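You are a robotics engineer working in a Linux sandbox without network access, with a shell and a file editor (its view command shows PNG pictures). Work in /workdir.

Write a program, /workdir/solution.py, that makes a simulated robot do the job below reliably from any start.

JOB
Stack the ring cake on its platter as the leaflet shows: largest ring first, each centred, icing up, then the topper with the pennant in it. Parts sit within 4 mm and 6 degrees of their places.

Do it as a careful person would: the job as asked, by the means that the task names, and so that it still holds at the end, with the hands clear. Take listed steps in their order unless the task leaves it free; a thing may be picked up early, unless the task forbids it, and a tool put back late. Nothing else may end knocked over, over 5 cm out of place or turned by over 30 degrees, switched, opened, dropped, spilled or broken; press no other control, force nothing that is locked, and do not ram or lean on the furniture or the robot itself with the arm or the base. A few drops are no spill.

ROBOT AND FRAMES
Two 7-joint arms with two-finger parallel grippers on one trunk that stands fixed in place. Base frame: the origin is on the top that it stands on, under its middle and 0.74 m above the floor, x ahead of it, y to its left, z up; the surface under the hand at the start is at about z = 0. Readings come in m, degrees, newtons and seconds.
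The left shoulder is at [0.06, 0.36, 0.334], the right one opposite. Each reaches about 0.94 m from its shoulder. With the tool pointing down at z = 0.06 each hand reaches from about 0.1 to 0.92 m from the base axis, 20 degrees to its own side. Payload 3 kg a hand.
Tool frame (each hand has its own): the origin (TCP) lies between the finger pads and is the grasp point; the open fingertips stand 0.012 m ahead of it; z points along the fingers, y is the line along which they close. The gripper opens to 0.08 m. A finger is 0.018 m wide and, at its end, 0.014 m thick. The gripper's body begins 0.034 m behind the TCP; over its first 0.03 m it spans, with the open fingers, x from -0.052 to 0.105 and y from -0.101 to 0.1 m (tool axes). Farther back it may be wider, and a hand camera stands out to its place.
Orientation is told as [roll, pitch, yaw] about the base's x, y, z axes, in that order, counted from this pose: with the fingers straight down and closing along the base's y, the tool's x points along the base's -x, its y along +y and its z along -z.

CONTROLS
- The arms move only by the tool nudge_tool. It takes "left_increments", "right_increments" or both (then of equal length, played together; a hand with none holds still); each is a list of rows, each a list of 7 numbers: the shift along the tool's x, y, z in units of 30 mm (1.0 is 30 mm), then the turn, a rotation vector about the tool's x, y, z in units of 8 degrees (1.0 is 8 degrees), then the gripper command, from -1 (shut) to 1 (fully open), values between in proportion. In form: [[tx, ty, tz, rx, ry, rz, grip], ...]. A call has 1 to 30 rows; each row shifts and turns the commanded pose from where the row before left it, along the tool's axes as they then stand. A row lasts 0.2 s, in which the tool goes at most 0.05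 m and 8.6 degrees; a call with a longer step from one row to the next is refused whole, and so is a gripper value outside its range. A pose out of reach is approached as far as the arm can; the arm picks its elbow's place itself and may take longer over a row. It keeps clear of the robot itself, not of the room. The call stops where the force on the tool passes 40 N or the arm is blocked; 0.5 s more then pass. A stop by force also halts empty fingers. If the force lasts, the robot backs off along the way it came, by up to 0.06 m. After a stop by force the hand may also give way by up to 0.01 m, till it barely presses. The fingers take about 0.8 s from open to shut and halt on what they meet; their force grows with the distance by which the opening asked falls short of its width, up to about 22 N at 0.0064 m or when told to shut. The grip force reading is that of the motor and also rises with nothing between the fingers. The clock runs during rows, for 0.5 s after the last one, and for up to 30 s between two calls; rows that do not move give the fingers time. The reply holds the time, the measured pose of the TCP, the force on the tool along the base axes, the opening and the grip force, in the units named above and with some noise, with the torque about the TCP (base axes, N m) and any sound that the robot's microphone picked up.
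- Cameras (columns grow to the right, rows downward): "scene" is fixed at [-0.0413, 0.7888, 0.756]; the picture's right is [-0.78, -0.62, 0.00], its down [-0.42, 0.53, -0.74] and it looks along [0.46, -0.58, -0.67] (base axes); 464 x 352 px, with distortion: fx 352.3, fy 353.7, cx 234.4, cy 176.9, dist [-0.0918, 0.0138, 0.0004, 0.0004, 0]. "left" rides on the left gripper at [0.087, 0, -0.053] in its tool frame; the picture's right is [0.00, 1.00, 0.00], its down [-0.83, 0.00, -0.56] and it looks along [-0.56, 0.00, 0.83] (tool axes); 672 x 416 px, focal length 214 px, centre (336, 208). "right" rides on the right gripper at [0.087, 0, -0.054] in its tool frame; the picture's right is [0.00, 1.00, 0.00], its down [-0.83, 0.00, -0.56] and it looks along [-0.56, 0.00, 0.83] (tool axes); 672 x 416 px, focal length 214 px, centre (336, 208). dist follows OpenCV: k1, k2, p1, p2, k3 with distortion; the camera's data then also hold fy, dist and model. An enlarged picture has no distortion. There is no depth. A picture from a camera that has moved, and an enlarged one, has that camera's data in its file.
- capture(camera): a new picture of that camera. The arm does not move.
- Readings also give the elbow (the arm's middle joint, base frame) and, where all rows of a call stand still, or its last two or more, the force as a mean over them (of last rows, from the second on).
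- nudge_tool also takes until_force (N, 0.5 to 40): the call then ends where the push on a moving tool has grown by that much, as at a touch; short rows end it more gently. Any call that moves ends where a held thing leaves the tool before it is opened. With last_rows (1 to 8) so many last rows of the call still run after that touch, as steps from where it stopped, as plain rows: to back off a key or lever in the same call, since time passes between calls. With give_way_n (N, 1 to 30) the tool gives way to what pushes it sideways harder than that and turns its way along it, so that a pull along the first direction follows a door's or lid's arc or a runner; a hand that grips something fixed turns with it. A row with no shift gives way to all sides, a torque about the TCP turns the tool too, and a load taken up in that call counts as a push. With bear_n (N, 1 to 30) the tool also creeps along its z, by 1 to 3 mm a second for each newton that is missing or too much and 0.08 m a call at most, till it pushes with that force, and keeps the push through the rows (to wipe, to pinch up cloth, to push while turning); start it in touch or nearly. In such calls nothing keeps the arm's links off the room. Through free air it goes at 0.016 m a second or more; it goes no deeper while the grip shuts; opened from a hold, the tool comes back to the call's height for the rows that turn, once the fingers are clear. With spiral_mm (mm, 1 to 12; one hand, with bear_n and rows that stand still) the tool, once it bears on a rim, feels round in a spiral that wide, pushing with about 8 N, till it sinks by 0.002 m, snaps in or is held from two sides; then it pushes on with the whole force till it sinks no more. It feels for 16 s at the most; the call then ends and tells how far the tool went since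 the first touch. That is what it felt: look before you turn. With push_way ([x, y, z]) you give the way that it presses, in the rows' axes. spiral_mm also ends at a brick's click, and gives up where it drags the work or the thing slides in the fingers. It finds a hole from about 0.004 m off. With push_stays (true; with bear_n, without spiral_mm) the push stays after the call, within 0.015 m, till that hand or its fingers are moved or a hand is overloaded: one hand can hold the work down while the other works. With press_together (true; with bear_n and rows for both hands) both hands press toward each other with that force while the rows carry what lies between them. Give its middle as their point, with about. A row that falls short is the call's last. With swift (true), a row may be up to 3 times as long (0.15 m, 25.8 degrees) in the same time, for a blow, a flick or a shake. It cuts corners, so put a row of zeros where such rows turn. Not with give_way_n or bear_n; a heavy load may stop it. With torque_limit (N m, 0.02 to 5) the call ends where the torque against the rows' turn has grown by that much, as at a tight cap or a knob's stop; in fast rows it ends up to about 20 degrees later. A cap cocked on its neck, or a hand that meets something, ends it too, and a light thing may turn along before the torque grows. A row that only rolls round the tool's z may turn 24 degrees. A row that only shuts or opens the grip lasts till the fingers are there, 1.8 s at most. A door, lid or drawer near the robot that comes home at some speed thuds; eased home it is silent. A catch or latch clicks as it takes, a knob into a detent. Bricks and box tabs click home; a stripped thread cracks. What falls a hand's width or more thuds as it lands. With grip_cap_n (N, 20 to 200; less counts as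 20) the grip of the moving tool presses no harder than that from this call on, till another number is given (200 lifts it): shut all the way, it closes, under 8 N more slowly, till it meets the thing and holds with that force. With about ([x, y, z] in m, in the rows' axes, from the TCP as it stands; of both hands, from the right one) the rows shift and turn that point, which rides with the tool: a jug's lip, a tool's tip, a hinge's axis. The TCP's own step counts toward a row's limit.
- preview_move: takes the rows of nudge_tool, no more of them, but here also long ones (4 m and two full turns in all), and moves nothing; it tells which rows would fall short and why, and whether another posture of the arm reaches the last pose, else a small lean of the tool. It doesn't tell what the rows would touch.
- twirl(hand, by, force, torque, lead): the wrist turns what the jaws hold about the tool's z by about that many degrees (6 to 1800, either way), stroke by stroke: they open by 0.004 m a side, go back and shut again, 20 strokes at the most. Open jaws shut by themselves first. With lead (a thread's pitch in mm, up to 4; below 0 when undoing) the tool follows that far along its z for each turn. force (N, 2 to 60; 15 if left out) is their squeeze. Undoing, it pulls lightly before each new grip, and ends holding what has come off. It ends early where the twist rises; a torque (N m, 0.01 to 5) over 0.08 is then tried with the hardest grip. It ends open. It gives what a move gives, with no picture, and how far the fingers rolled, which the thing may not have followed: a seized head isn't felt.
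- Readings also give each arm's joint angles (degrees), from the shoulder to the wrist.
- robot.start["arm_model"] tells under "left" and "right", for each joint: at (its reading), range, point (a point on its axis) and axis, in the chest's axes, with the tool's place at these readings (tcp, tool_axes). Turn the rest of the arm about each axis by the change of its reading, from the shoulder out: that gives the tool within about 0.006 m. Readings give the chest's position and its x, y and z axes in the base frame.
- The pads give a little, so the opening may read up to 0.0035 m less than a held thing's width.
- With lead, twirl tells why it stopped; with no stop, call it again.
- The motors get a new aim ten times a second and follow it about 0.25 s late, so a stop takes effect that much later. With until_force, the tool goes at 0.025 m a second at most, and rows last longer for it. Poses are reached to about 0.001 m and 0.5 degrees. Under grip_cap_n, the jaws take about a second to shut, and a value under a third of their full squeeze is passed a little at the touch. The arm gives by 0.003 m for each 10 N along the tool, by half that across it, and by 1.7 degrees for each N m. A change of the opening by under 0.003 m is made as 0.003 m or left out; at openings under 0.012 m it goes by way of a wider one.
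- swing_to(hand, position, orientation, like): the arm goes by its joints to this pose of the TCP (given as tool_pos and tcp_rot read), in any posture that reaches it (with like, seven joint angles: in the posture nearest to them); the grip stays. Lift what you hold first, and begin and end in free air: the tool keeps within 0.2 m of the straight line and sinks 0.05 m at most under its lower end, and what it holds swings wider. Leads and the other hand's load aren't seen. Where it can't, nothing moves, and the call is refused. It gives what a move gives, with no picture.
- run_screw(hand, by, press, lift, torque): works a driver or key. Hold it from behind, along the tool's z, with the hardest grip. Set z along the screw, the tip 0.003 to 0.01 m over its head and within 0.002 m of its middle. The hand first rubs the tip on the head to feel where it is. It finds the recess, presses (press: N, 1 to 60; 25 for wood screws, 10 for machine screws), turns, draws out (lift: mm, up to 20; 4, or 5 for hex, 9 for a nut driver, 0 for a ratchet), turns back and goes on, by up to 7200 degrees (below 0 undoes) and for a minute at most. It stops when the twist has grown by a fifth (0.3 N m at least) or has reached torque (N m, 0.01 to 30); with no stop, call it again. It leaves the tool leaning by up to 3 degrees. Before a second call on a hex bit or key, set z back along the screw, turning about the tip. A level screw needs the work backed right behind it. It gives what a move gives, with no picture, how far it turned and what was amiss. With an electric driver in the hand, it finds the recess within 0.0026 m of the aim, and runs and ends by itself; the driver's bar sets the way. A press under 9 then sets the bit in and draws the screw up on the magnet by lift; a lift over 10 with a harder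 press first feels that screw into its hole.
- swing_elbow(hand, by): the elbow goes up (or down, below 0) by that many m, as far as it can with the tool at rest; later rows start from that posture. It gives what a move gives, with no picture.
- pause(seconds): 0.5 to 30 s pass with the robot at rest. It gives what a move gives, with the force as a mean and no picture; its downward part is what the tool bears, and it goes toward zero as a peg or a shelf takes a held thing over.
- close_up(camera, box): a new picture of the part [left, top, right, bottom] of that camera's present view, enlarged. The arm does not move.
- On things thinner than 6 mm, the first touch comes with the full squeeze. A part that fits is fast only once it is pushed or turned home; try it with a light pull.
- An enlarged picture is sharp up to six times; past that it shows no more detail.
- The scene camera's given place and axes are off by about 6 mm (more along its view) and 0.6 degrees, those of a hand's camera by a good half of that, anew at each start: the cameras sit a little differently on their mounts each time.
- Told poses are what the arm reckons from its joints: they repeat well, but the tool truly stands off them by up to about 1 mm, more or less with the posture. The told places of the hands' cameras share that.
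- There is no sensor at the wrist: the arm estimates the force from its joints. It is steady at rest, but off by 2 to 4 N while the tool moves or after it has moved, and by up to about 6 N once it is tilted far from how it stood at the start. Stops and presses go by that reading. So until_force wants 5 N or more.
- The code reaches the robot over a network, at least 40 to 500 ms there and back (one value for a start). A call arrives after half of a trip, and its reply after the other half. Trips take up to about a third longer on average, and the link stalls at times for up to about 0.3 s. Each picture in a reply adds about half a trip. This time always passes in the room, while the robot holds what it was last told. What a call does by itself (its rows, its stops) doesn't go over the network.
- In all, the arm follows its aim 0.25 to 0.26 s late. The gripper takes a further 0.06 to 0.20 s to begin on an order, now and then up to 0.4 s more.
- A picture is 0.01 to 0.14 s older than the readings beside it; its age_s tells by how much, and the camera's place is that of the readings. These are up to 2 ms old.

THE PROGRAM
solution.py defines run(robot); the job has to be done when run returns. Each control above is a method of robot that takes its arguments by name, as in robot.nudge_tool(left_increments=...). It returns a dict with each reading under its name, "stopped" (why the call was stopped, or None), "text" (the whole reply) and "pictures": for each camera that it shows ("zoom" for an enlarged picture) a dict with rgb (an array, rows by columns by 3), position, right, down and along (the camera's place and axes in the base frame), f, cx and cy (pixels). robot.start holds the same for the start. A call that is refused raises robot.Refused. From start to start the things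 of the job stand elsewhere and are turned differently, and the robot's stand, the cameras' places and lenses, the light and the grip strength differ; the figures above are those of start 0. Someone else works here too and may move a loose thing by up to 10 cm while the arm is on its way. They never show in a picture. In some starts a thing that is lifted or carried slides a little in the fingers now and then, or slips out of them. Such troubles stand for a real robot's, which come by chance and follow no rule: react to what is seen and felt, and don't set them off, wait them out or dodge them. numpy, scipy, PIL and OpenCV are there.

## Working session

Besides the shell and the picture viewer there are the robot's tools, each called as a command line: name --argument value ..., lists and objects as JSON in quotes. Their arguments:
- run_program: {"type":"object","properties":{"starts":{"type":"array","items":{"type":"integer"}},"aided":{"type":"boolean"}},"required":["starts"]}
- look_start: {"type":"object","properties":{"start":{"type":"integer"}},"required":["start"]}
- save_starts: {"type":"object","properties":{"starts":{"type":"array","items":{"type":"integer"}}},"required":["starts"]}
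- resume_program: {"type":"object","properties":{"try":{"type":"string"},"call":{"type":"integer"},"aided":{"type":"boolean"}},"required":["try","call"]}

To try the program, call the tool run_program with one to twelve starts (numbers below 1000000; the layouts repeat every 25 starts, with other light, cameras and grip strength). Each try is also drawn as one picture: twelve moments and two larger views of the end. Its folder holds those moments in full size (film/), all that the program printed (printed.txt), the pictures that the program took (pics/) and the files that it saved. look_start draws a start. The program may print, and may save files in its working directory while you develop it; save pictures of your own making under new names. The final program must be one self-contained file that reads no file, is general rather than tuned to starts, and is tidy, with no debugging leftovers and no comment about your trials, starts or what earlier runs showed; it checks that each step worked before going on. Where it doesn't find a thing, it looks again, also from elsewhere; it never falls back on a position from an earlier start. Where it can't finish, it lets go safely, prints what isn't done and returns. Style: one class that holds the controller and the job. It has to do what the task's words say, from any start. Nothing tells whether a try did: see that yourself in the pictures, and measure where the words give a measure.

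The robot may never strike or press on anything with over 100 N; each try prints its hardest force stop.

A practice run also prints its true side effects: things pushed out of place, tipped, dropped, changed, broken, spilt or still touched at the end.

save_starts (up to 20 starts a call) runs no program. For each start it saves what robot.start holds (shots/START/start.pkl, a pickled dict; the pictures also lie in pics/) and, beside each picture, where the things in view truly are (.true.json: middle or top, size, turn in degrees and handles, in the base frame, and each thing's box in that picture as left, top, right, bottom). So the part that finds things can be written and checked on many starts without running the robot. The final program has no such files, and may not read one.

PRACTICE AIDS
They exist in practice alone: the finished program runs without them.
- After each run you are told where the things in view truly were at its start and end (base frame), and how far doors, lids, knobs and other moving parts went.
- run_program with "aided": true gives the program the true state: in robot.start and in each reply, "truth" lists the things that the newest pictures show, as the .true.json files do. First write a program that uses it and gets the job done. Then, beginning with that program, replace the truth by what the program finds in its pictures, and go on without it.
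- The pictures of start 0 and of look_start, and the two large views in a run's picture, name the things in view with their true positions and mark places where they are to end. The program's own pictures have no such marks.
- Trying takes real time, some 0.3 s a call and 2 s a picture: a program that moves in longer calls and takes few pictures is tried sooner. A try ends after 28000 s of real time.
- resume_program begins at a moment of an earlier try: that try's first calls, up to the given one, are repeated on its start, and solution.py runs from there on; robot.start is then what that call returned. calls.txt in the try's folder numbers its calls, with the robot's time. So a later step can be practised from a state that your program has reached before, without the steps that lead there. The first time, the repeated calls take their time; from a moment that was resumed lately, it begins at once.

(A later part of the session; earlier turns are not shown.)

run_program --starts '[0,3,5,8]' --aided true

```text
start 0: the program ran to its end; ended at 356 s after 269 calls; force stops 0; side effects: none; picture: runs/015_start0/film.png
truly, at the start (base frame, m): almond cake ring middle [0.44, -0.205, 0.012], turned -90.0 degrees; almond cake ring middle [0.445, -0.025, 0.012], turned -90.0 degrees; almond cake ring middle [0.45, 0.495, 0.012], turned -90.0 degrees; almond cake ring middle [0.285, 0.055, 0.012], turned -90.0 degrees; almond cake ring middle [0.31, 0.435, 0.012], turned -90.0 degrees; almond cake ring middle [0.295, -0.09, 0.012], turned -90.0 degrees; almond cake ring middle [0.306, -0.211, 0.012], turned 1.0 degrees; almond cake ring middle [0.47, 0.12, 0.012], turned -90.0 degrees; almond cake ring middle [0.465, 0.36, 0.012], turned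 -90.0 degrees; almond cake ring middle [0.33, 0.548, 0.012], turned -90.0 degrees; almond cake ring middle [0.44, -0.205, 0.012], turned -90.0 degrees; striped cake topper middle [0.485, 0.275, 0.029], turned -90.0 degrees; cake pennant middle [0.485, 0.19, 0.046], turned -90.0 degrees; ring cake leaflet middle [0.63, 0.145, 0.133], turned -90.0 degrees; cake platter middle [0.3, 0.25, 0.015], turned -90.0 degrees; pastry board middle [0.36, 0.145, 0.013], turned -90.0 degrees
truly, at the end (base frame, m): almond cake ring middle [0.3, 0.25, 0.032], turned -30.0 degrees; almond cake ring middle [0.298, 0.249, 0.045], turned -62.0 degrees; almond cake ring middle [0.298, 0.249, 0.058], turned -132.0 degrees; almond cake ring middle [0.3, 0.25, 0.071], turned -80.0 degrees; almond cake ring middle [0.302, 0.244, 0.084], turned -130.0 degrees; almond cake ring middle [0.31, 0.223, 0.097], turned -73.0 degrees; almond cake ring middle [0.327, 0.197, 0.11], turned 43.0 degrees; almond cake ring middle [0.303, 0.248, 0.117], turned -70.0 degrees; almond cake ring middle [0.465, 0.36, 0.012], turned -90.0 degrees; almond cake ring middle [0.33, 0.548, 0.012], turned -90.0 degrees; almond cake ring middle [0.44, -0.205, 0.012], turned -90.0 degrees; striped cake topper middle [0.485, 0.275, 0.029], turned -90.0 degrees; cake pennant middle [0.485, 0.19, 0.046], turned -90.0 degrees; yellow t-shirt middle [0.356, -0.375, 0.045], its own corners (two of the hem, then the upper outer ends) [[0.354, -0.438, 0.007], [0.351, -0.386, 0.006], [0.452, -0.319, 0.006], [0.273, -0.424, 0.006]], the middle of its top edge [0.38, -0.322, 0.021], 16% lying open; washing trug middle [0.36, -0.377, 0.035], turned -90.0 degrees

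start 3: the program ran to its end; ended at 456 s after 355 calls; force stops 0; side effects: none; picture: runs/015_start3/film.png
truly, at the start (base frame, m): almond cake ring middle [0.44, -0.255, 0.012], turned -90.0 degrees; almond cake ring middle [0.445, -0.075, 0.012], turned -90.0 degrees; almond cake ring middle [0.45, 0.445, 0.012], turned -90.0 degrees; almond cake ring middle [0.285, 0.005, 0.012], turned -90.0 degrees; almond cake ring middle [0.31, 0.385, 0.012], turned -90.0 degrees; almond cake ring middle [0.295, -0.14, 0.012], turned -90.0 degrees; almond cake ring middle [0.273, -0.269, 0.012], turned -35.0 degrees; almond cake ring middle [0.47, 0.07, 0.012], turned -90.0 degrees; almond cake ring middle [0.465, 0.31, 0.012], turned -90.0 degrees; almond cake ring middle [0.33, 0.498, 0.012], turned -90.0 degrees; almond cake ring middle [0.44, -0.255, 0.012], turned -90.0 degrees; striped cake topper middle [0.485, 0.225, 0.029], turned -90.0 degrees; cake pennant middle [0.485, 0.14, 0.046], turned -90.0 degrees; ring cake leaflet middle [0.63, 0.095, 0.133], turned -90.0 degrees; cake platter middle [0.3, 0.2, 0.015], turned -90.0 degrees; pastry board middle [0.36, 0.095, 0.013], turned -90.0 degrees
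truly, at the end (base frame, m): almond cake ring middle [0.301, 0.199, 0.032], turned -30.0 degrees; almond cake ring middle [0.301, 0.2, 0.045], turned -60.0 degrees; almond cake ring middle [0.3, 0.2, 0.058], turned -140.0 degrees; almond cake ring middle [0.3, 0.2, 0.071], turned -80.0 degrees; almond cake ring middle [0.3, 0.2, 0.084], turned -130.0 degrees; almond cake ring middle [0.3, 0.2, 0.097], turned -70.0 degrees; almond cake ring middle [0.301, 0.2, 0.11], turned 5.0 degrees; almond cake ring middle [0.3, 0.2, 0.123], turned -70.0 degrees; almond cake ring middle [0.3, 0.199, 0.136], turned -119.0 degrees; almond cake ring middle [0.3, 0.199, 0.149], turned -150.0 degrees; almond cake ring middle [0.301, 0.2, 0.162], turned -36.0 degrees; striped cake topper middle [0.301, 0.201, 0.178], turned -82.0 degrees; cake pennant middle [0.301, 0.18, 0.215], turned -90.0 degrees; yellow t-shirt middle [0.356, -0.425, 0.045], its own corners (two of the hem, then the upper outer ends) [[0.354, -0.488, 0.007], [0.351, -0.436, 0.006], [0.452, -0.369, 0.006], [0.273, -0.474, 0.006]], the middle of its top edge [0.38, -0.372, 0.021], 16% lying open; washing trug middle [0.36, -0.427, 0.035], turned -90.0 degrees

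start 5: the program ran to its end; ended at 494 s after 365 calls; force stops 0; side effects: none; picture: runs/015_start5/film.png
truly, at the start (base frame, m): almond cake ring middle [0.44, -0.205, 0.012], turned -90.0 degrees; almond cake ring middle [0.445, -0.025, 0.012], turned -90.0 degrees; almond cake ring middle [0.45, 0.495, 0.012], turned -90.0 degrees; almond cake ring middle [0.285, 0.055, 0.012], turned -90.0 degrees; almond cake ring middle [0.31, 0.435, 0.012], turned -90.0 degrees; almond cake ring middle [0.295, -0.09, 0.012], turned -90.0 degrees; almond cake ring middle [0.29, -0.225, 0.012], turned -90.0 degrees; almond cake ring middle [0.47, 0.12, 0.012], turned -90.0 degrees; almond cake ring middle [0.457, 0.351, 0.012], turned 117.0 degrees; almond cake ring middle [0.314, 0.541, 0.012], turned 102.0 degrees; almond cake ring middle [0.44, -0.205, 0.012], turned -90.0 degrees; striped cake topper middle [0.485, 0.275, 0.029], turned -90.0 degrees; cake pennant middle [0.485, 0.19, 0.046], turned -90.0 degrees; ring cake leaflet middle [0.63, 0.145, 0.133], turned -90.0 degrees; pastry board middle [0.36, 0.145, 0.013], turned -90.0 degrees; cake platter middle [0.3, 0.25, 0.015], turned -90.0 degrees
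truly, at the end (base frame, m): almond cake ring middle [0.3, 0.249, 0.032], turned -30.0 degrees; almond cake ring middle [0.3, 0.25, 0.045], turned -60.0 degrees; almond cake ring middle [0.301, 0.25, 0.058], turned -140.0 degrees; almond cake ring middle [0.301, 0.25, 0.071], turned -80.0 degrees; almond cake ring middle [0.3, 0.25, 0.084], turned -130.0 degrees; almond cake ring middle [0.3, 0.25, 0.097], turned -70.0 degrees; almond cake ring middle [0.3, 0.25, 0.11], turned -40.0 degrees; almond cake ring middle [0.301, 0.25, 0.123], turned -70.0 degrees; almond cake ring middle [0.3, 0.249, 0.136], turned 96.0 degrees; almond cake ring middle [0.3, 0.25, 0.149], turned 43.0 degrees; almond cake ring middle [0.3, 0.25, 0.162], turned -49.0 degrees; striped cake topper middle [0.301, 0.25, 0.178], turned -80.0 degrees; cake pennant middle [0.301, 0.23, 0.215], turned -91.0 degrees; yellow t-shirt middle [0.356, -0.375, 0.045], its own corners (two of the hem, then the upper outer ends) [[0.354, -0.438, 0.007], [0.351, -0.386, 0.006], [0.452, -0.319, 0.006], [0.273, -0.424, 0.006]], the middle of its top edge [0.38, -0.322, 0.021], 16% lying open; washing trug middle [0.36, -0.377, 0.035], turned -90.0 degrees

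start 8: the program ran to its end; ended at 559 s after 428 calls; force stops 0; side effects: none; picture: runs/015_start8/film.png
truly, at the start (base frame, m): almond cake ring middle [0.44, -0.205, 0.012], turned -90.0 degrees; almond cake ring middle [0.445, -0.025, 0.012], turned -90.0 degrees; almond cake ring middle [0.458, 0.482, 0.012], turned 89.0 degrees; almond cake ring middle [0.285, 0.055, 0.012], turned -90.0 degrees; almond cake ring middle [0.31, 0.435, 0.012], turned -90.0 degrees; almond cake ring middle [0.295, -0.09, 0.012], turned -90.0 degrees; almond cake ring middle [0.281, -0.21, 0.012], turned 179.0 degrees; almond cake ring middle [0.47, 0.12, 0.012], turned -90.0 degrees; almond cake ring middle [0.465, 0.36, 0.012], turned -90.0 degrees; almond cake ring middle [0.33, 0.548, 0.012], turned -90.0 degrees; almond cake ring middle [0.44, -0.205, 0.012], turned -90.0 degrees; striped cake topper middle [0.485, 0.275, 0.029], turned -90.0 degrees; cake pennant middle [0.485, 0.19, 0.046], turned -90.0 degrees; ring cake leaflet middle [0.63, 0.145, 0.133], turned -90.0 degrees; cake platter middle [0.3, 0.25, 0.015], turned -90.0 degrees; pastry board middle [0.36, 0.145, 0.013], turned -90.0 degrees
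truly, at the end (base frame, m): almond cake ring middle [0.3, 0.25, 0.032], turned -30.0 degrees; almond cake ring middle [0.301, 0.25, 0.045], turned -60.0 degrees; almond cake ring middle [0.3, 0.25, 0.058], turned 49.0 degrees; almond cake ring middle [0.299, 0.25, 0.071], turned -80.0 degrees; almond cake ring middle [0.3, 0.25, 0.084], turned -130.0 degrees; almond cake ring middle [0.3, 0.25, 0.097], turned -70.0 degrees; almond cake ring middle [0.3, 0.251, 0.11], turned -151.0 degrees; almond cake ring middle [0.299, 0.25, 0.123], turned -70.0 degrees; almond cake ring middle [0.3, 0.25, 0.136], turned -110.0 degrees; almond cake ring middle [0.3, 0.25, 0.149], turned -150.0 degrees; almond cake ring middle [0.3, 0.25, 0.161], turned -44.0 degrees; striped cake topper middle [0.301, 0.249, 0.177], turned -77.0 degrees; cake pennant middle [0.199, 0.121, 0.007], turned 160.0 degrees; yellow t-shirt middle [0.356, -0.375, 0.045], its own corners (two of the hem, then the upper outer ends) [[0.354, -0.438, 0.007], [0.351, -0.386, 0.006], [0.452, -0.319, 0.006], [0.273, -0.424, 0.006]], the middle of its top edge [0.38, -0.322, 0.021], 16% lying open; washing trug middle [0.36, -0.377, 0.035], turned -90.0 degrees
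```

```bash
cd /workdir; sed 's/np.float64//g' runs/015_start0/out.txt | cut -c1-210 | sed -n 1,200p | awk '/^1[01]0 |^90 |^80 /{p=1} p' | head -50; echo =====; sed 's/np.float64//g' runs/015_start8/out.txt | cut -c1-230 | awk '/^70 /{p=1} p'
```

```text
110 left  ([0.314, 0.434, 0.021], -10, 24) ([0.302, 0.247, 0.094], -50, 24) 164.7
    lift ((0.049749309761101486), 0.0483, 0.0) [-0.5  0.7  1. ] tilt 0 0.0483 0.0 181.3
    over  [0.3 0.6 0.9] tilt 0 0.0483 0.0 184.4
   placed [ 0.  1. -1.] 0 [0.077, 0.09] -130.0
100 right  ([0.295, -0.09, 0.019], 90, 0) ([0.3, 0.25, 0.105], 110, 0) 193.6
    lift ((0.039413691803869395), 0.0374, 0.2) [-0.5 -0.8  0.7] tilt 0 0.0374 0.1 211.0
    over  [ 0.3 -0.7  0.7] tilt 0 0.0374 0.0 215.1
   REFUSED swing_to {'hand': 'right', 'position': [0.25700023849705933, 0.29299976150294066, 0.32], 'orientation': [0.0, 21.999999999999993, 135.0], 'like': [78.62606439320365, 0.0, 0.0, 120.0, 0.0, 60.0, -63.1
   ! 222.7 nudge_tool None None ['right hand out of reach, approached as far as the arm can: row 4 (row 4: the arm would meet the other arm; short by 0.01 m and 3.0 degrees)']
   placed [ 0.  0. -1.] 0 [0.09, 0.103] -70.0
90 right  ([0.308, -0.208, 0.021], 50, 24) ([0.299, 0.254, 0.121], 100, 24) 222.7
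    lift ((0.02895053788316821), 0.0266, 0.1) [ 0.3 -0.9  1. ] tilt 0 0.0266 0.1 235.7
   ! 243.0 nudge_tool None None ['right hand out of reach, approached as far as the arm can: row 20 (row 20: the arm would meet the other arm; short by 0.009 m and 1.0 degrees)']
    over  [-0.1  0.8  1.7] tilt 0 0.0268 0.2 243.0
   ! 244.2 nudge_tool None None ['right hand out of reach, approached as far as the arm can: row 2 (row 2: the arm would meet the other arm; short by 0.01 m and 1.0 degrees)']
    over  [-0.1  0.4 -0.3] tilt 0 0.0268 0.1 244.2
   ! 245.4 nudge_tool None None ['right hand out of reach, approached as far as the arm can: row 2 (row 2: the arm would meet the other arm; short by 0.01 m and 1.0 degrees)']
    over  [-0.2  0.5 -0.3] tilt 0 0.0268 0.1 245.4
   ! 246.7 nudge_tool None None ['right hand out of reach, approached as far as the arm can: row 2 (row 2: the arm would meet the other arm; short by 0.01 m and 1.0 degrees)']
    over  [-0.1  0.6 -1.1] tilt 0 0.0268 0.1 246.7
   ! 247.8 nudge_tool None None ['right hand out of reach, approached as far as the arm can: row 2 (row 2: the arm would meet the other arm; short by 0.01 m and 1.0 degrees)']
    over  [-0.3  0.7 -1. ] tilt 0 0.0268 0.1 247.8
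   ! 249.0 nudge_tool None None ['right hand out of reach, approached as far as the arm can: row 2 (row 2: the arm would meet the other arm; short by 0.01 m and 1.0 degrees)']
    over  [-0.3  0.7 -1. ] tilt 0 0.0268 0.1 249.0
   ! 250.2 nudge_tool None None ['right hand out of reach, approached as far as the arm can: row 2 (row 2: the arm would meet the other arm; short by 0.01 m and 1.0 degrees)']
    over  [-0.3  0.7 -1. ] tilt 0 0.0268 0.1 250.2
   ! 251.4 nudge_tool None None ['right hand out of reach, approached as far as the arm can: row 2 (row 2: the arm would meet the other arm; short by 0.01 m and 1.0 degrees)']
    over  [-0.3  0.7 -1. ] tilt 0 0.0268 0.0 251.4
   ! 252.4 nudge_tool None None ['right hand out of reach, approached as far as the arm can: row 1 (row 1: the arm would meet the other arm; short by 0.016 m and 1.0 degrees)']
   ! 253.2 nudge_tool None None ['right hand out of reach, approached as far as the arm can: row 1 (row 1: the arm would meet the other arm; short by 0.016 m and 1.0 degrees)']
   ! 254.0 nudge_tool None None ['right hand out of reach, approached as far as the arm can: row 1 (row 1: the arm would meet the other arm; short by 0.016 m and 1.0 degrees)']
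   ! 254.8 nudge_tool None None ['right hand out of reach, approached as far as the arm can: row 1 (row 1: the arm would meet the other arm; short by 0.016 m and 1.0 degrees)']
   ! 262.4 nudge_tool None None ['right hand out of reach, approached as far as the arm can: row 1 (row 1: the arm would meet the other arm; short by 0.014 m and 0.0 degrees)']
   ! 263.2 nudge_tool None None ['right hand out of reach, approached as far as the arm can: row 1 (row 1: the arm would meet the other arm; short by 0.039 m and 0.0 degrees)']
   REFUSED swing_to {'hand': 'right', 'position': [0.25700023849705933, 0.29299976150294066, 0.32], 'orientation': [0.0, 21.999999999999993, 135.0], 'like': [78.62606439320365, 0.0, 0.0, 120.0, 0.0, 60.0, -63.1
   ! 264.1 nudge_tool None None ['right hand out of reach, approached as far as the arm can: row 1 (row 1: the arm would meet the other arm; short by 0.04 m and 0.0 degrees)']
   placed [-1.  1. -1.] 0 [0.103, 0.116] 51.0
80 right  ([0.47, 0.12, 0.019], 30, 0) ([0.3, 0.25, 0.131], 50, 0) 264.1
   ! 266.0 nudge_tool None None ['right hand out of reach, approached as far as the arm can: row 1 (row 1: the arm would meet the other arm; short by 0.039 m and 0.0 degrees)']
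   MOVED 110 [0.3, 0.251, 0.084] [0.302, 0.244, 0.084] tilt 0 swing_to 269.2 L [0.3599, 0.6198, 0.374] R [0.4704, 0.1193, 0.3201]
   MOVED 100 [0.3, 0.25, 0.097] [0.31, 0.224, 0.097] tilt 0 swing_to 269.2 L [0.3599, 0.6198, 0.374] R [0.4704, 0.1193, 0.3201]
   MOVED 90 [0.299, 0.251, 0.11] [0.326, 0.197, 0.11] tilt 0 swing_to 269.2 L [0.3599, 0.6198, 0.374] R [0.4704, 0.1193, 0.3201]
    lift ((0.018266341905755747), 0.0167, 0.0) [-0.   0.2  1. ] tilt 0 0.0165 0.0 278.1
    over  [ 0.9  0.5 -0.1] tilt 0 0.0165 0.0 281.6
   REFUSED swing_to {'hand': 'right', 'position': [0.25700023849705933, 0.29299976150294066, 0.32], 'orientation': [0.0, 21.999999999999993, 135.0], 'like': [78.62606439320365, 0.0, 0.0, 120.0, 0.0, 60.0, -63.1
   ! 290.6 nudge_tool None None ['right hand out of reach, approached as far as the arm can: row 6 (row 6: the arm would meet the other arm; short by 0.007 m and 6.0 degrees)']
   placed [ 0.  0. -8.] 18 [0.097, 0.137] -71.0
80 right  ([0.3, 0.25, 0.124], 120, 0) ([0.3, 0.25, 0.131], 120, 0) 290.6
    lift ((0.018266341905755747), 0.0158, 0.0) [-0.4  1.4  0.2] tilt 18 0.0158 0.1 301.9
    over  [-0.4  1.4  0.9] tilt 18 0.0158 0.0 303.3
=====
70 left  ([0.467, 0.359, 0.021], -30, 18) ([0.302, 0.248, 0.147], -50, 18) 305.4
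   ! 324.2 nudge_tool stopped in row 4 (left hand): the held thing left the tool; the commanded pose is now the measured one None 
    lift (0.065, 0.0651, 1.5) [-0.6  0.5  1. ] tilt 0 0.0651 1.5 325.3
    over  [-0.5 -0.1  0. ] tilt 0 0.0651 0.4 328.8
   placed [ 0.  0. -2.] 0 [0.129, 0.142] -110.0
60 left  ([0.332, 0.549, 0.021], 30, 18) ([0.302, 0.249, 0.16], -30, 18) 338.4
    lift (0.055, 0.0554, 1.3) [-0.3  0.1  0.6] tilt 0 0.0554 1.6 352.3
    over  [-0.2 -0.2  0.2] tilt 0 0.0554 1.4 356.6
   placed [ 0.  0. -2.] 0 [0.142, 0.155] -150.0
50 right  ([0.442, -0.203, 0.021], 50, 18) ([0.3, 0.252, 0.173], 90, 18) 365.7
   ! 381.7 nudge_tool stopped in row 2 (right hand): the held thing left the tool; the commanded pose is now the measured one None 
    lift (0.045000000000000005, 0.0456, 2.7) [-0.4  0.1  0.4] tilt 0 0.0452 1.5 383.2
    over  [-1.  -0.6  2.4] tilt 0 0.0452 1.3 389.0
   REFUSED swing_to {'hand': 'right', 'position': [0.25700023849705933, 0.29299976150294066, 0.32], 'orientation': [0.0, 21.999999999999993, 135.0], 'like': [78.64940881226799, 0.0, 0.0, 120.0, 0.0, 60.0, -63.14913424169515]} it f
   ! 397.5 nudge_tool None None ['right hand out of reach, approached as far as the arm can: row 4 (row 4: the arm would meet the other arm; short by 0.012 m and 8.0 degrees)']
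   placed [ 0. -1. -2.] 0 [0.155, 0.168] -44.0
topper right  ([0.485, 0.275, 0.048], 40, 0) ([0.3, 0.249, 0.2], 50, 0) 397.5
    lift (0.017, 0.0234, 30.1) [-0.3 -0.1  8.8] tilt 0 0.0226 27.7 412.2
    over  [-0.2 -0.5 -0.3] tilt 0 0.0226 27.3 416.0
   release at [0.3002 0.249  0.2096] [-0.7, -0.5, 1.2] {'name': 'striped cake topper', 'centre': [0.3, 0.249, 0.182], 'size': [0.032, 0.032, 0.041], 'yaw': -77.0, 'tilt': 0, 'foot_top_z': [0.161, 0.202]}
   released {'name': 'striped cake topper', 'centre': [0.301, 0.249, 0.178], 'size': [0.032, 0.032, 0.041], 'yaw': -77.0, 'tilt': 0, 'foot_top_z': [0.157, 0.198]}
   REFUSED swing_to {'hand': 'right', 'position': [0.24733626262821196, 0.2794054229481336, 0.32], 'orientation': [0.0, 22.000000000000018, 150.0], 'like': [79.95753446068319, 0.0, 0.0, 120.0, 0.0, 60.0, -76.84525543300316]} it fo
   ! 440.2 nudge_tool None None ['right hand out of reach, approached as far as the arm can: row 7 (row 7: the arm would meet the other arm; short by 0.005 m and 7.0 degrees)']
   placed [ 1.  0. -3.] 0 [0.157, 0.198] -77.0
pennant right  ([0.485, 0.208, 0.075], 90, 0) ([0.301, 0.249, 0.25], 90, 0) 440.2
    lift (0.0, 0.0059, 29.7) [ 0.5 -0.5  0. ] tilt 3 0.0059 29.8 453.8
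    over  [0.3 0.  0. ] tilt 3 0.0059 30.3 457.7
   ! 468.7 nudge_tool stopped in row 8 (right hand): the force on the tool changed by as much as was asked; the commanded pose now l None 
   release at [0.3019 0.249  0.2667] [0.5, 0.0, 3.0] {'name': 'cake pennant', 'centre': [0.302, 0.23, 0.238], 'size': [0.046, 0.009, 0.084], 'yaw': -91.0, 'tilt': 3, 'foot_top_z': [0.195, 0.28]}
   ! 470.3 nudge_tool None thud 
   released {'name': 'cake pennant', 'centre': [0.199, 0.121, 0.007], 'size': [0.046, 0.009, 0.084], 'yaw': 160.0, 'tilt': 89, 'foot_top_z': [-0.001, 0.015]}
   REFUSED swing_to {'hand': 'right', 'position': [0.24833626262821196, 0.2794054229481336, 0.32], 'orientation': [0.0, 22.000000000000018, 150.0], 'like': [79.87562720227334, 0.0, 0.0, 120.0, 0.0, 60.0, -76.9224244726089]} it fou
   ! 481.3 nudge_tool None None ['right hand out of reach, approached as far as the arm can: row 9 (row 9: the arm would meet the other arm; short by 0.006 m and 6.0 degrees)']
   placed [-102. -110. -214.] 89 [-0.001, 0.015] 160.0
pennant right  ([0.199, 0.139, 0.036], 90, 0) ([0.301, 0.249, 0.25], 90, 0) 481.3
pennant right  ([0.199, 0.139, 0.036], 90, 0) ([0.301, 0.249, 0.25], 90, 0) 496.1
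pennant right  ([0.199, 0.139, 0.036], 90, 0) ([0.301, 0.249, 0.25], 90, 0) 510.3
pennant right  ([0.199, 0.139, 0.036], 90, 0) ([0.301, 0.249, 0.25], 90, 0) 524.0
pennant right  ([0.199, 0.139, 0.036], 90, 0) ([0.301, 0.249, 0.25], 90, 0) 538.1
not done: pennant
```

```bash
cd /workdir; grep -h REFUSED runs/015_start*/out.txt | cut -c200-420 | sort | uniq -c | sort -rn | head -5; python3 - <<'E'
import pickle
for k in (0,3,8):
    L=pickle.load(open(f'runs/015_start{k}/log.pkl','rb'))
    last=None
    for e in L:
        if e['tag'].startswith(('over','check')):
            r=e['last']; print(k,e['tag'],r['time'],[round(a) for a in r['left_joint angles']],r['left_elbow'],[round(a) for a in r['right_joint angles']],r['right_elbow']) if e['tag']!=last and e['tag'][-2:] in('90','00','50') else 0; last=e['tag']
E
for k in 3 5; do sed 's/np.float64//g' runs/015_start$k/out.txt | cut -c1-200 | grep -v REFUSED| awk '/^70 /{p=1} p'; done
```

```text
      5 60.0, -63.16936642710692]} it found no way there; nothing moved
      5 60.0, -63.14913424169515]} it found no way there; nothing moved
      4 60.0, -63.1551504701531]} it found no way there; nothing moved
      2 0.0, -76.82983982657356]} it found no way there; nothing moved
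      1 0.0, -76.92887501711488]} it found no way there; nothing moved
0 over 150 70.5 [-41, -28, 0, 141, 0, 68, -41] [0.0022, 0.309, 0.651] [45, 43, 26, 104, -29, 39, 58] [0.2272, -0.1431, 0.5131]
0 check 150 80.4 [-41, -28, 0, 141, 0, 68, -41] [0.0022, 0.309, 0.651] [53, 44, 11, 70, 8, 82, 45] [0.215, -0.1311, 0.5069]
0 over 100 215.1 [-41, -28, 0, 141, 0, 68, -41] [0.002, 0.3091, 0.6509] [61, 34, 8, 103, -6, 43, -38] [0.169, -0.139, 0.549]
0 check 100 222.7 [-41, -28, 0, 141, 0, 68, -41] [0.002, 0.3091, 0.6509] [68, 32, 10, 82, -18, 78, -46] [0.137, -0.137, 0.5601]
0 over 90 243.0 [-41, -28, 0, 141, 0, 68, -41] [0.002, 0.3091, 0.6509] [30, 69, 69, 76, -64, 100, 0] [0.286, -0.1399, 0.4189]
0 check 90 264.1 [-41, -28, 0, 141, 0, 68, -41] [0.002, 0.3091, 0.6509] [29, 86, 87, 73, -85, 112, 1] [0.2972, -0.136, 0.351]
3 over 150 71.5 [-41, -28, 0, 141, 0, 68, -41] [0.001, 0.3099, 0.6512] [44, 37, 23, 115, -25, 33, 55] [0.217, -0.1629, 0.541]
3 check 150 81.7 [-41, -28, 0, 141, 0, 68, -41] [0.001, 0.3099, 0.6512] [54, 38, 9, 78, 6, 83, 30] [0.203, -0.1422, 0.5308]
3 over 100 220.2 [-41, -28, 0, 141, 0, 68, -41] [0.0019, 0.3091, 0.651] [59, 28, 8, 114, -6, 38, -29] [0.1631, -0.167, 0.5759]
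3 check 100 229.5 [-41, -28, 0, 141, 0, 68, -41] [0.0019, 0.3091, 0.651] [85, 36, -16, 74, -3, 89, -34] [0.1041, -0.113, 0.543]
3 over 90 248.6 [-41, -28, 0, 141, 0, 68, -41] [0.0019, 0.3091, 0.651] [53, 40, 20, 90, -20, 76, -9] [0.1942, -0.1329, 0.5278]
3 check 90 257.9 [-41, -28, 0, 141, 0, 68, -41] [0.0019, 0.3091, 0.651] [85, 36, -16, 74, -3, 89, -34] [0.1039, -0.1121, 0.5418]
3 over 50 359.7 [-41, -28, 0, 141, 0, 68, -41] [0.0012, 0.3091, 0.651] [51, 31, 22, 97, -20, 72, -19] [0.1789, -0.1641, 0.566]
3 check 50 369.0 [-41, -28, 0, 141, 0, 68, -41] [0.0012, 0.3091, 0.651] [80, 30, -6, 83, -12, 83, -42] [0.108, -0.1341, 0.565]
8 over 150 78.3 [-41, -28, 0, 141, 0, 68, -41] [0.0008, 0.3101, 0.6511] [45, 43, 26, 104, -29, 39, 58] [0.226, -0.1429, 0.5131]
8 check 150 88.8 [-41, -28, 0, 141, 0, 68, -41] [0.0008, 0.3101, 0.6511] [52, 44, 12, 70, 8, 82, 45] [0.2149, -0.1311, 0.5069]
8 over 100 240.8 [-41, -28, 0, 141, 0, 68, -41] [0.0022, 0.3101, 0.6519] [62, 34, 7, 103, -6, 43, -38] [0.1659, -0.138, 0.549]
8 check 100 249.3 [-41, -28, 0, 141, 0, 68, -41] [0.0022, 0.3101, 0.6519] [69, 32, 8, 82, -17, 77, -46] [0.1329, -0.1371, 0.5611]
8 over 90 268.5 [-41, -28, 0, 141, 0, 68, -41] [0.0022, 0.3101, 0.6519] [58, 44, 15, 82, -11, 74, 4] [0.191, -0.115, 0.5051]
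8 check 90 278.7 [-41, -28, 0, 141, 0, 68, -41] [0.0022, 0.3101, 0.6519] [60, 38, 19, 68, -18, 94, -16] [0.1641, -0.1251, 0.535]
8 over 50 389.0 [-41, -28, 0, 141, 0, 68, -41] [0.0019, 0.3099, 0.652] [49, 42, 29, 81, -24, 80, -7] [0.2041, -0.135, 0.521]
8 check 50 397.5 [-41, -28, 0, 141, 0, 68, -41] [0.0019, 0.3099, 0.652] [50, 40, 38, 70, -32, 96, -25] [0.1849, -0.1338, 0.534]
70 left  ([0.467, 0.309, 0.021], -30, 18) ([0.301, 0.198, 0.147], -60, 18) 283.3
    lift (0.065, 0.0655, 1.8) [-2.4  0.4  7.3] tilt 0 0.0653 0.9 299.9
    over  [ 0.6 -0.1 -0.1] tilt 0 0.0653 1.0 303.1
   placed [ 0. -1. -2.] 0 [0.129, 0.142] -119.0
60 left  ([0.332, 0.498, 0.021], 0, 18) ([0.301, 0.198, 0.16], -60, 18) 311.6
    lift (0.055, 0.0557, 1.2) [-0.4 -0.1  0.2] tilt 0 0.0554 1.0 324.4
    over  [-1.1  0.3  0.5] tilt 0 0.0554 1.2 328.6
   placed [ 0. -1. -2.] 0 [0.142, 0.155] -150.0
50 right  ([0.442, -0.253, 0.021], 50, 18) ([0.3, 0.202, 0.173], 100, 18) 337.1
    lift (0.045000000000000005, 0.0455, 2.1) [-0.3 -0.2  1.1] tilt 0 0.0455 2.5 354.2
    over  [-1.  -0.   1.9] tilt 0 0.0455 1.6 359.7
   placed [ 1.  0. -2.] 0 [0.155, 0.168] -36.0
topper right  ([0.485, 0.225, 0.048], 40, 0) ([0.301, 0.2, 0.2], 50, 0) 369.0
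    lift (0.017, 0.0232, 25.5) [-0.5 -0.4  0.7] tilt 0 0.0232 25.6 382.6
    over  [-0.1 -0.4  0.5] tilt 0 0.0232 25.8 386.1
   release at [0.301  0.2007 0.2011] [-0.8, -0.2, -0.8] {'name': 'striped cake topper', 'centre': [0.301, 0.2, 0.182], 'size': [0.032, 0.032, 0.041], 'yaw': -80.0, 'tilt': 0, 'foot_top_z': [0.161, 0.2
   released {'name': 'striped cake topper', 'centre': [0.301, 0.2, 0.178], 'size': [0.032, 0.032, 0.041], 'yaw': -80.0, 'tilt': 0, 'foot_top_z': [0.157, 0.198]}
   placed [ 0.  0. -3.] 0 [0.157, 0.198] -80.0
pennant right  ([0.485, 0.158, 0.075], 90, 0) ([0.301, 0.2, 0.25], 90, 0) 408.9
    lift (0.0, 0.0061, 25.8) [0.1 0.  0. ] tilt 2 0.0061 25.8 422.5
    over  [ 0.3  0.1 -0.7] tilt 2 0.0061 26.2 426.2
   release at [0.3006 0.1999 0.2504] [0.7, -0.5, 0.4] {'name': 'cake pennant', 'centre': [0.301, 0.181, 0.222], 'size': [0.046, 0.009, 0.084], 'yaw': -90.0, 'tilt': 2, 'foot_top_z': [0.179, 0.265]}
   released {'name': 'cake pennant', 'centre': [0.301, 0.18, 0.215], 'size': [0.046, 0.009, 0.084], 'yaw': -90.0, 'tilt': 3, 'foot_top_z': [0.172, 0.258]}
   placed [ 0. -3. -7.] 3 [0.172, 0.258] -90.0
70 left  ([0.459, 0.35, 0.021], -30, 18) ([0.302, 0.248, 0.147], -50, 18) 307.7
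   ! 324.1 nudge_tool stopped in row 2 (left hand): the held thing left the tool; the commanded pose is now the measured one None 
    lift (0.065, 0.0623, 3.3) [-1.3  0.4  2.4] tilt 0 0.0642 1.2 326.1
    over  [-0.3  0.1 -0.3] tilt 0 0.0642 1.6 329.6
   placed [ 0. -1. -2.] 0 [0.129, 0.142] 96.0
60 left  ([0.316, 0.542, 0.021], 30, 18) ([0.302, 0.249, 0.16], -30, 18) 338.9
   ! 351.2 nudge_tool stopped in row 2 (left hand): the held thing left the tool; the commanded pose is now the measured one None 
    lift (0.055, 0.054, 1.7) [0.3 0.5 0.7] tilt 0 0.054 1.5 352.6
    over  [0.2 0.5 0.9] tilt 0 0.054 2.1 356.9
   placed [ 0.  0. -2.] 0 [0.142, 0.155] 43.0
50 right  ([0.442, -0.203, 0.021], 50, 18) ([0.3, 0.252, 0.173], 90, 18) 366.3
   ! 382.4 nudge_tool stopped in row 2 (right hand): the held thing left the tool; the commanded pose is now the measured one None 
    lift (0.045000000000000005, 0.0448, 2.2) [ 0.  -0.   0.4] tilt 0 0.0452 1.9 383.8
   ! 385.2 nudge_tool stopped in row 2 (right hand): the held thing left the tool; the commanded pose is now the measured one None 
    over  [-0.2  0.3  0.6] tilt 0 0.0448 1.7 385.2
    over  [-0.5 -0.7  1.1] tilt 0 0.0452 2.1 390.7
   ! 399.8 nudge_tool None None ['right hand out of reach, approached as far as the arm can: row 8 (row 8: the arm would meet the other arm; short by 0.006 m and 5.0 degrees)']
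   placed [ 0.  0. -2.] 0 [0.155, 0.168] -49.0
topper right  ([0.485, 0.275, 0.048], 40, 0) ([0.3, 0.25, 0.2], 50, 0) 399.8
   ! 401.7 nudge_tool None None ['right hand out of reach, approached as far as the arm can: row 1 (row 1: the arm would meet the other arm; short by 0.027 m and 0.0 degrees)']
    lift (0.017, 0.0232, 44.3) [-0.2 -0.1  1. ] tilt 0 0.0232 44.2 415.0
    over  [-0.1 -1.1  0.8] tilt 0 0.0232 43.7 418.8
   release at [0.3003 0.2497 0.2008] [-0.1, 0.4, -0.7] {'name': 'striped cake topper', 'centre': [0.301, 0.249, 0.182], 'size': [0.032, 0.032, 0.041], 'yaw': -80.0, 'tilt': 0, 'foot_top_z': [0.161, 0.
   released {'name': 'striped cake topper', 'centre': [0.301, 0.249, 0.178], 'size': [0.032, 0.032, 0.041], 'yaw': -80.0, 'tilt': 0, 'foot_top_z': [0.157, 0.198]}
   ! 442.8 nudge_tool None None ['right hand out of reach, approached as far as the arm can: row 6 (row 6: the arm would meet the other arm; short by 0.002 m and 3.0 degrees)']
   placed [ 1. -1. -3.] 0 [0.157, 0.198] -80.0
pennant right  ([0.485, 0.208, 0.075], 90, 0) ([0.301, 0.249, 0.25], 90, 0) 442.8
    lift (0.0, 0.0061, 45.1) [ 0.2 -0.4 -0.3] tilt 3 0.0061 45.5 458.0
    over  [ 0.3 -0.2  0.2] tilt 3 0.0061 45.0 462.0
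   release at [0.3013 0.2489 0.2517] [-0.1, -0.7, 0.2] {'name': 'cake pennant', 'centre': [0.301, 0.231, 0.222], 'size': [0.046, 0.009, 0.084], 'yaw': -92.0, 'tilt': 3, 'foot_top_z': [0.179, 0.265]}
   released {'name': 'cake pennant', 'centre': [0.301, 0.23, 0.215], 'size': [0.046, 0.009, 0.084], 'yaw': -91.0, 'tilt': 3, 'foot_top_z': [0.172, 0.258]}
   ! 487.1 nudge_tool None None ['right hand out of reach, approached as far as the arm can: row 9 (row 9: the arm would meet the other arm; short by 0.006 m and 6.0 degrees)']
   placed [ 0. -2. -7.] 3 [0.172, 0.258] -91.0
```

View /workdir/runs/015_start3/film.png

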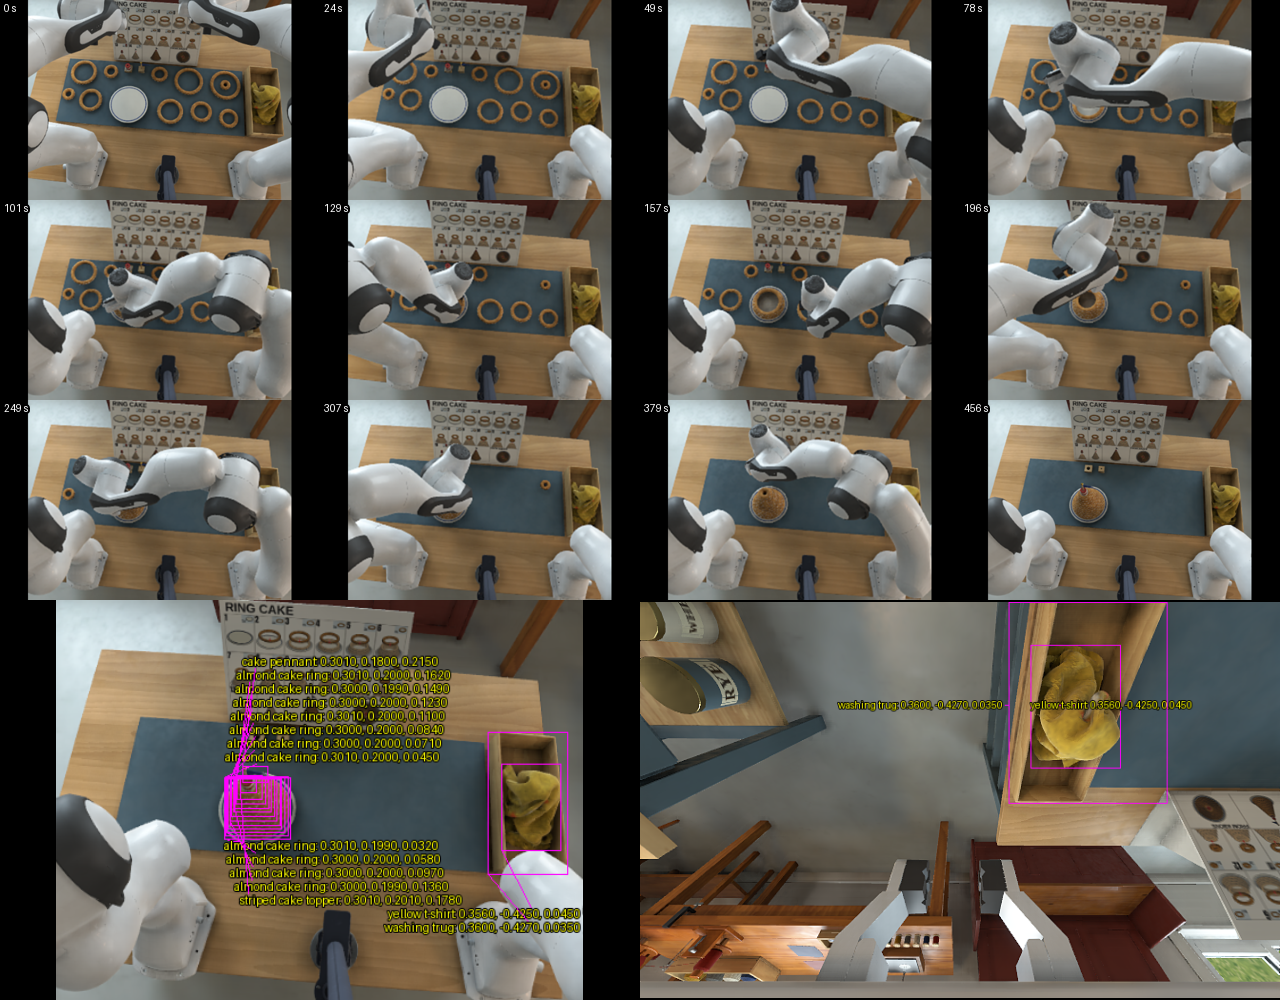

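```bash
cd /workdir; python3 - <<'E'
import pickle,numpy as np,cv2
ims=[]
for k in range(25):
    s=pickle.load(open(f'shots/{k}/start.pkl','rb')); p=s['pictures']['scene']
    if k<12: print(k,np.round(p['position'],2),np.round(p['along'],2),p['rgb'].shape,round(p['f']),s['left_tool_pos'],s['right_tool_pos'],s['chest position'],[kk for kk in p if kk not in('rgb','position','right','down','along','f','cx','cy')] if k==0 else '')
    ims.append(cv2.resize(p['rgb'],(348,264)))
M=np.vstack([np.hstack(ims[i:i+4]) for i in range(0,16,4)]); cv2.imwrite('m1.png',M[...,::-1])
E
```

```text
0 [-0.04  0.79  0.76] [ 0.46 -0.58 -0.67] (352, 464, 3) 352 [0.501, 0.4476, 0.3049] [0.6116, -0.0249, 0.3366] [-0.0002, 0.0001, 0.3341] ['fy', 'dist', 'model', 'age_s']
1 [-0.02  0.7   0.86] [ 0.38 -0.44 -0.81] (352, 464, 3) 371 [0.4609, 0.3865, 0.3147] [0.6556, -0.0509, 0.3045] [-0.0001, -0.0001, 0.334] 
2 [0.01 0.77 0.8 ] [ 0.38 -0.51 -0.77] (352, 464, 3) 391 [0.5561, 0.3782, 0.2799] [0.6148, -0.017, 0.3349] [0.0, 0.0001, 0.3341] 
3 [-0.03  0.04  1.08] [ 0.33  0.03 -0.94] (352, 464, 3) 416 [0.4966, 0.2958, 0.3014] [0.5525, -0.0907, 0.3317] [-0.0001, -0.0001, 0.334] 
4 [ 0.02 -0.11  1.1 ] [ 0.31  0.17 -0.93] (352, 464, 3) 416 [0.5447, 0.3534, 0.3372] [0.5991, -0.1328, 0.2698] [0.0, 0.0, 0.3339] 
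5 [0.02 0.04 1.09] [ 0.25  0.05 -0.97] (352, 464, 3) 400 [0.4378, 0.3583, 0.3258] [0.5143, -0.0301, 0.2721] [-0.0, -0.0001, 0.3339] 
6 [-0.11  0.77  0.77] [ 0.42 -0.6  -0.68] (352, 464, 3) 384 [0.5174, 0.4289, 0.2701] [0.553, -0.0892, 0.2757] [-0.0001, -0.0002, 0.3341] 
7 [0.03 0.97 0.64] [ 0.38 -0.73 -0.56] (352, 464, 3) 380 [0.488, 0.4616, 0.3143] [0.5213, -0.0184, 0.3205] [-0.0, -0.0002, 0.334] 
8 [0.11 0.92 0.65] [ 0.29 -0.74 -0.6 ] (352, 464, 3) 352 [0.4842, 0.465, 0.2969] [0.615, -0.0488, 0.2632] [0.0001, 0.0001, 0.334] 
9 [ 0.07 -0.11  1.07] [ 0.27  0.17 -0.95] (352, 464, 3) 402 [0.526, 0.3741, 0.2801] [0.6499, -0.1552, 0.2874] [-0.0001, 0.0001, 0.334] 
10 [-0.01  0.09  1.07] [ 0.29  0.02 -0.96] (352, 464, 3) 413 [0.5165, 0.3538, 0.2844] [0.591, -0.0339, 0.3084] [-0.0001, -0.0002, 0.334] 
11 [0.05 0.72 0.85] [ 0.34 -0.5  -0.8 ] (352, 464, 3) 387 [0.5505, 0.2822, 0.3077] [0.5531, -0.0839, 0.3318] [0.0001, 0.0001, 0.334] 
```

View /workdir/m1.png

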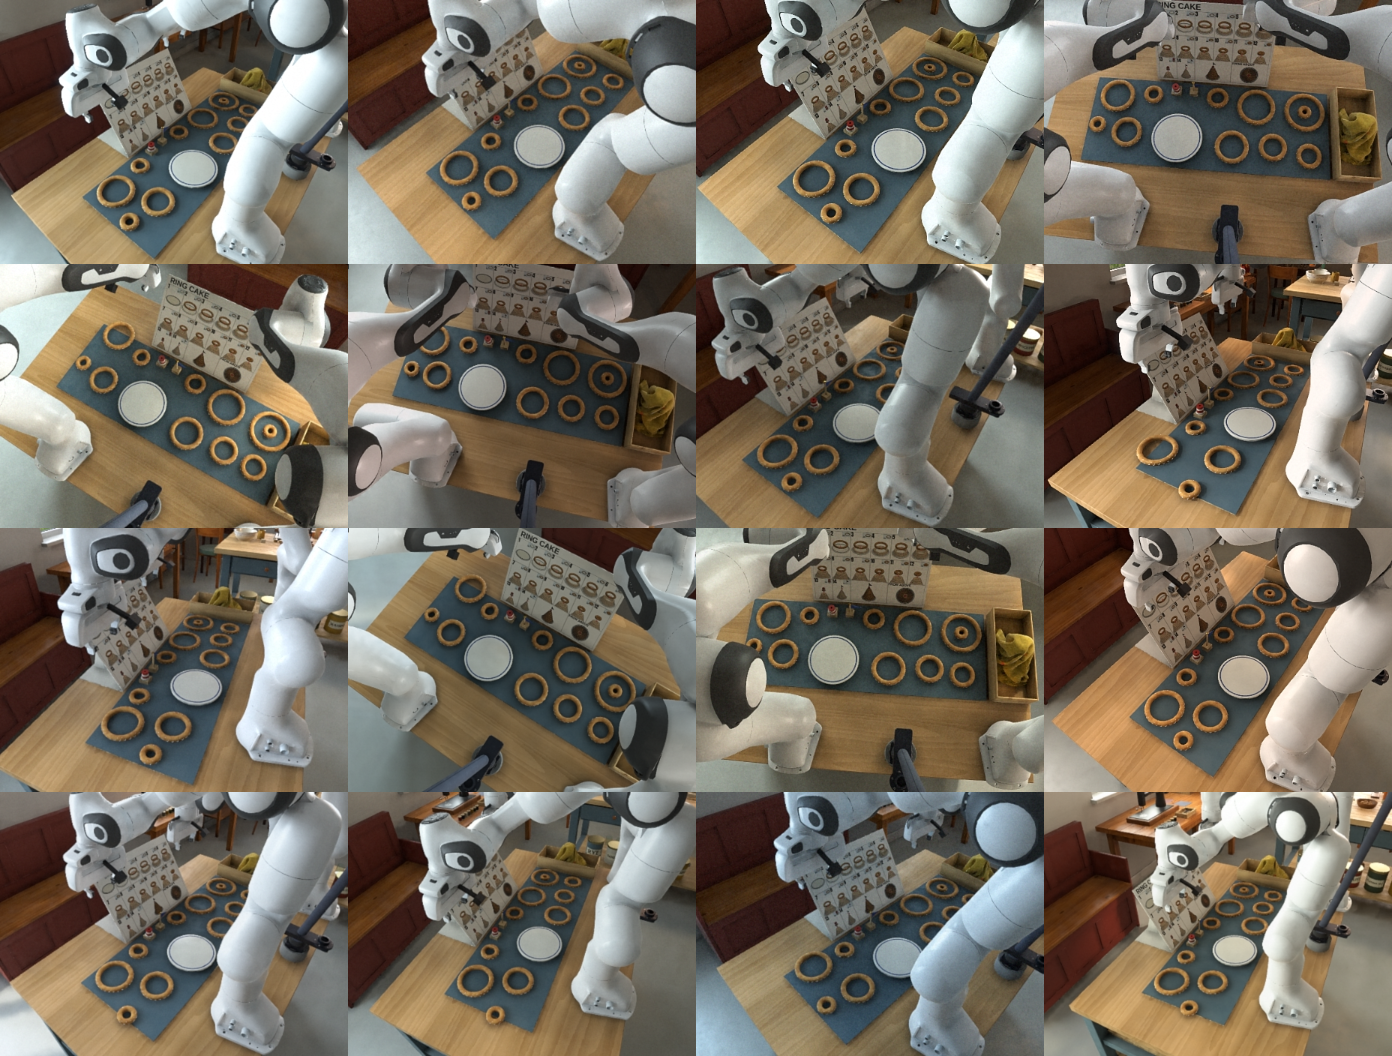

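```bash
cd /workdir; cat > mon.py <<'E'
import pickle,sys,cv2,numpy as np,re
def sheet(path,pat,out='m1.png',cols=3,w=448,maxn=12):
    L=pickle.load(open(path,'rb')); ims=[]
    for e in L:
        if e['pictures'] and re.search(pat,e['tag']):
            p=list(e['pictures'].values())[0]; im=cv2.resize(p['rgb'],(w,int(w*416/672)),interpolation=cv2.INTER_AREA)[...,::-1].copy()
            cv2.putText(im,e['tag'],(3,14),0,.5,(0,255,255),1); ims.append(im)
    ims=ims[:maxn]
    while len(ims)%cols: ims.append(0*ims[0])
    cv2.imwrite(out,np.vstack([np.hstack(ims[i:i+cols]) for i in range(0,len(ims),cols)]))
if __name__=='__main__': sheet(sys.argv[1],sys.argv[2],'m1.png',*map(int,sys.argv[3:]))
E
python3 mon.py runs/015_start3/log.pkl '^zoom.*topper|^(over|check|side|look75) topper' 3 448 15
```

```text
(no output)
```

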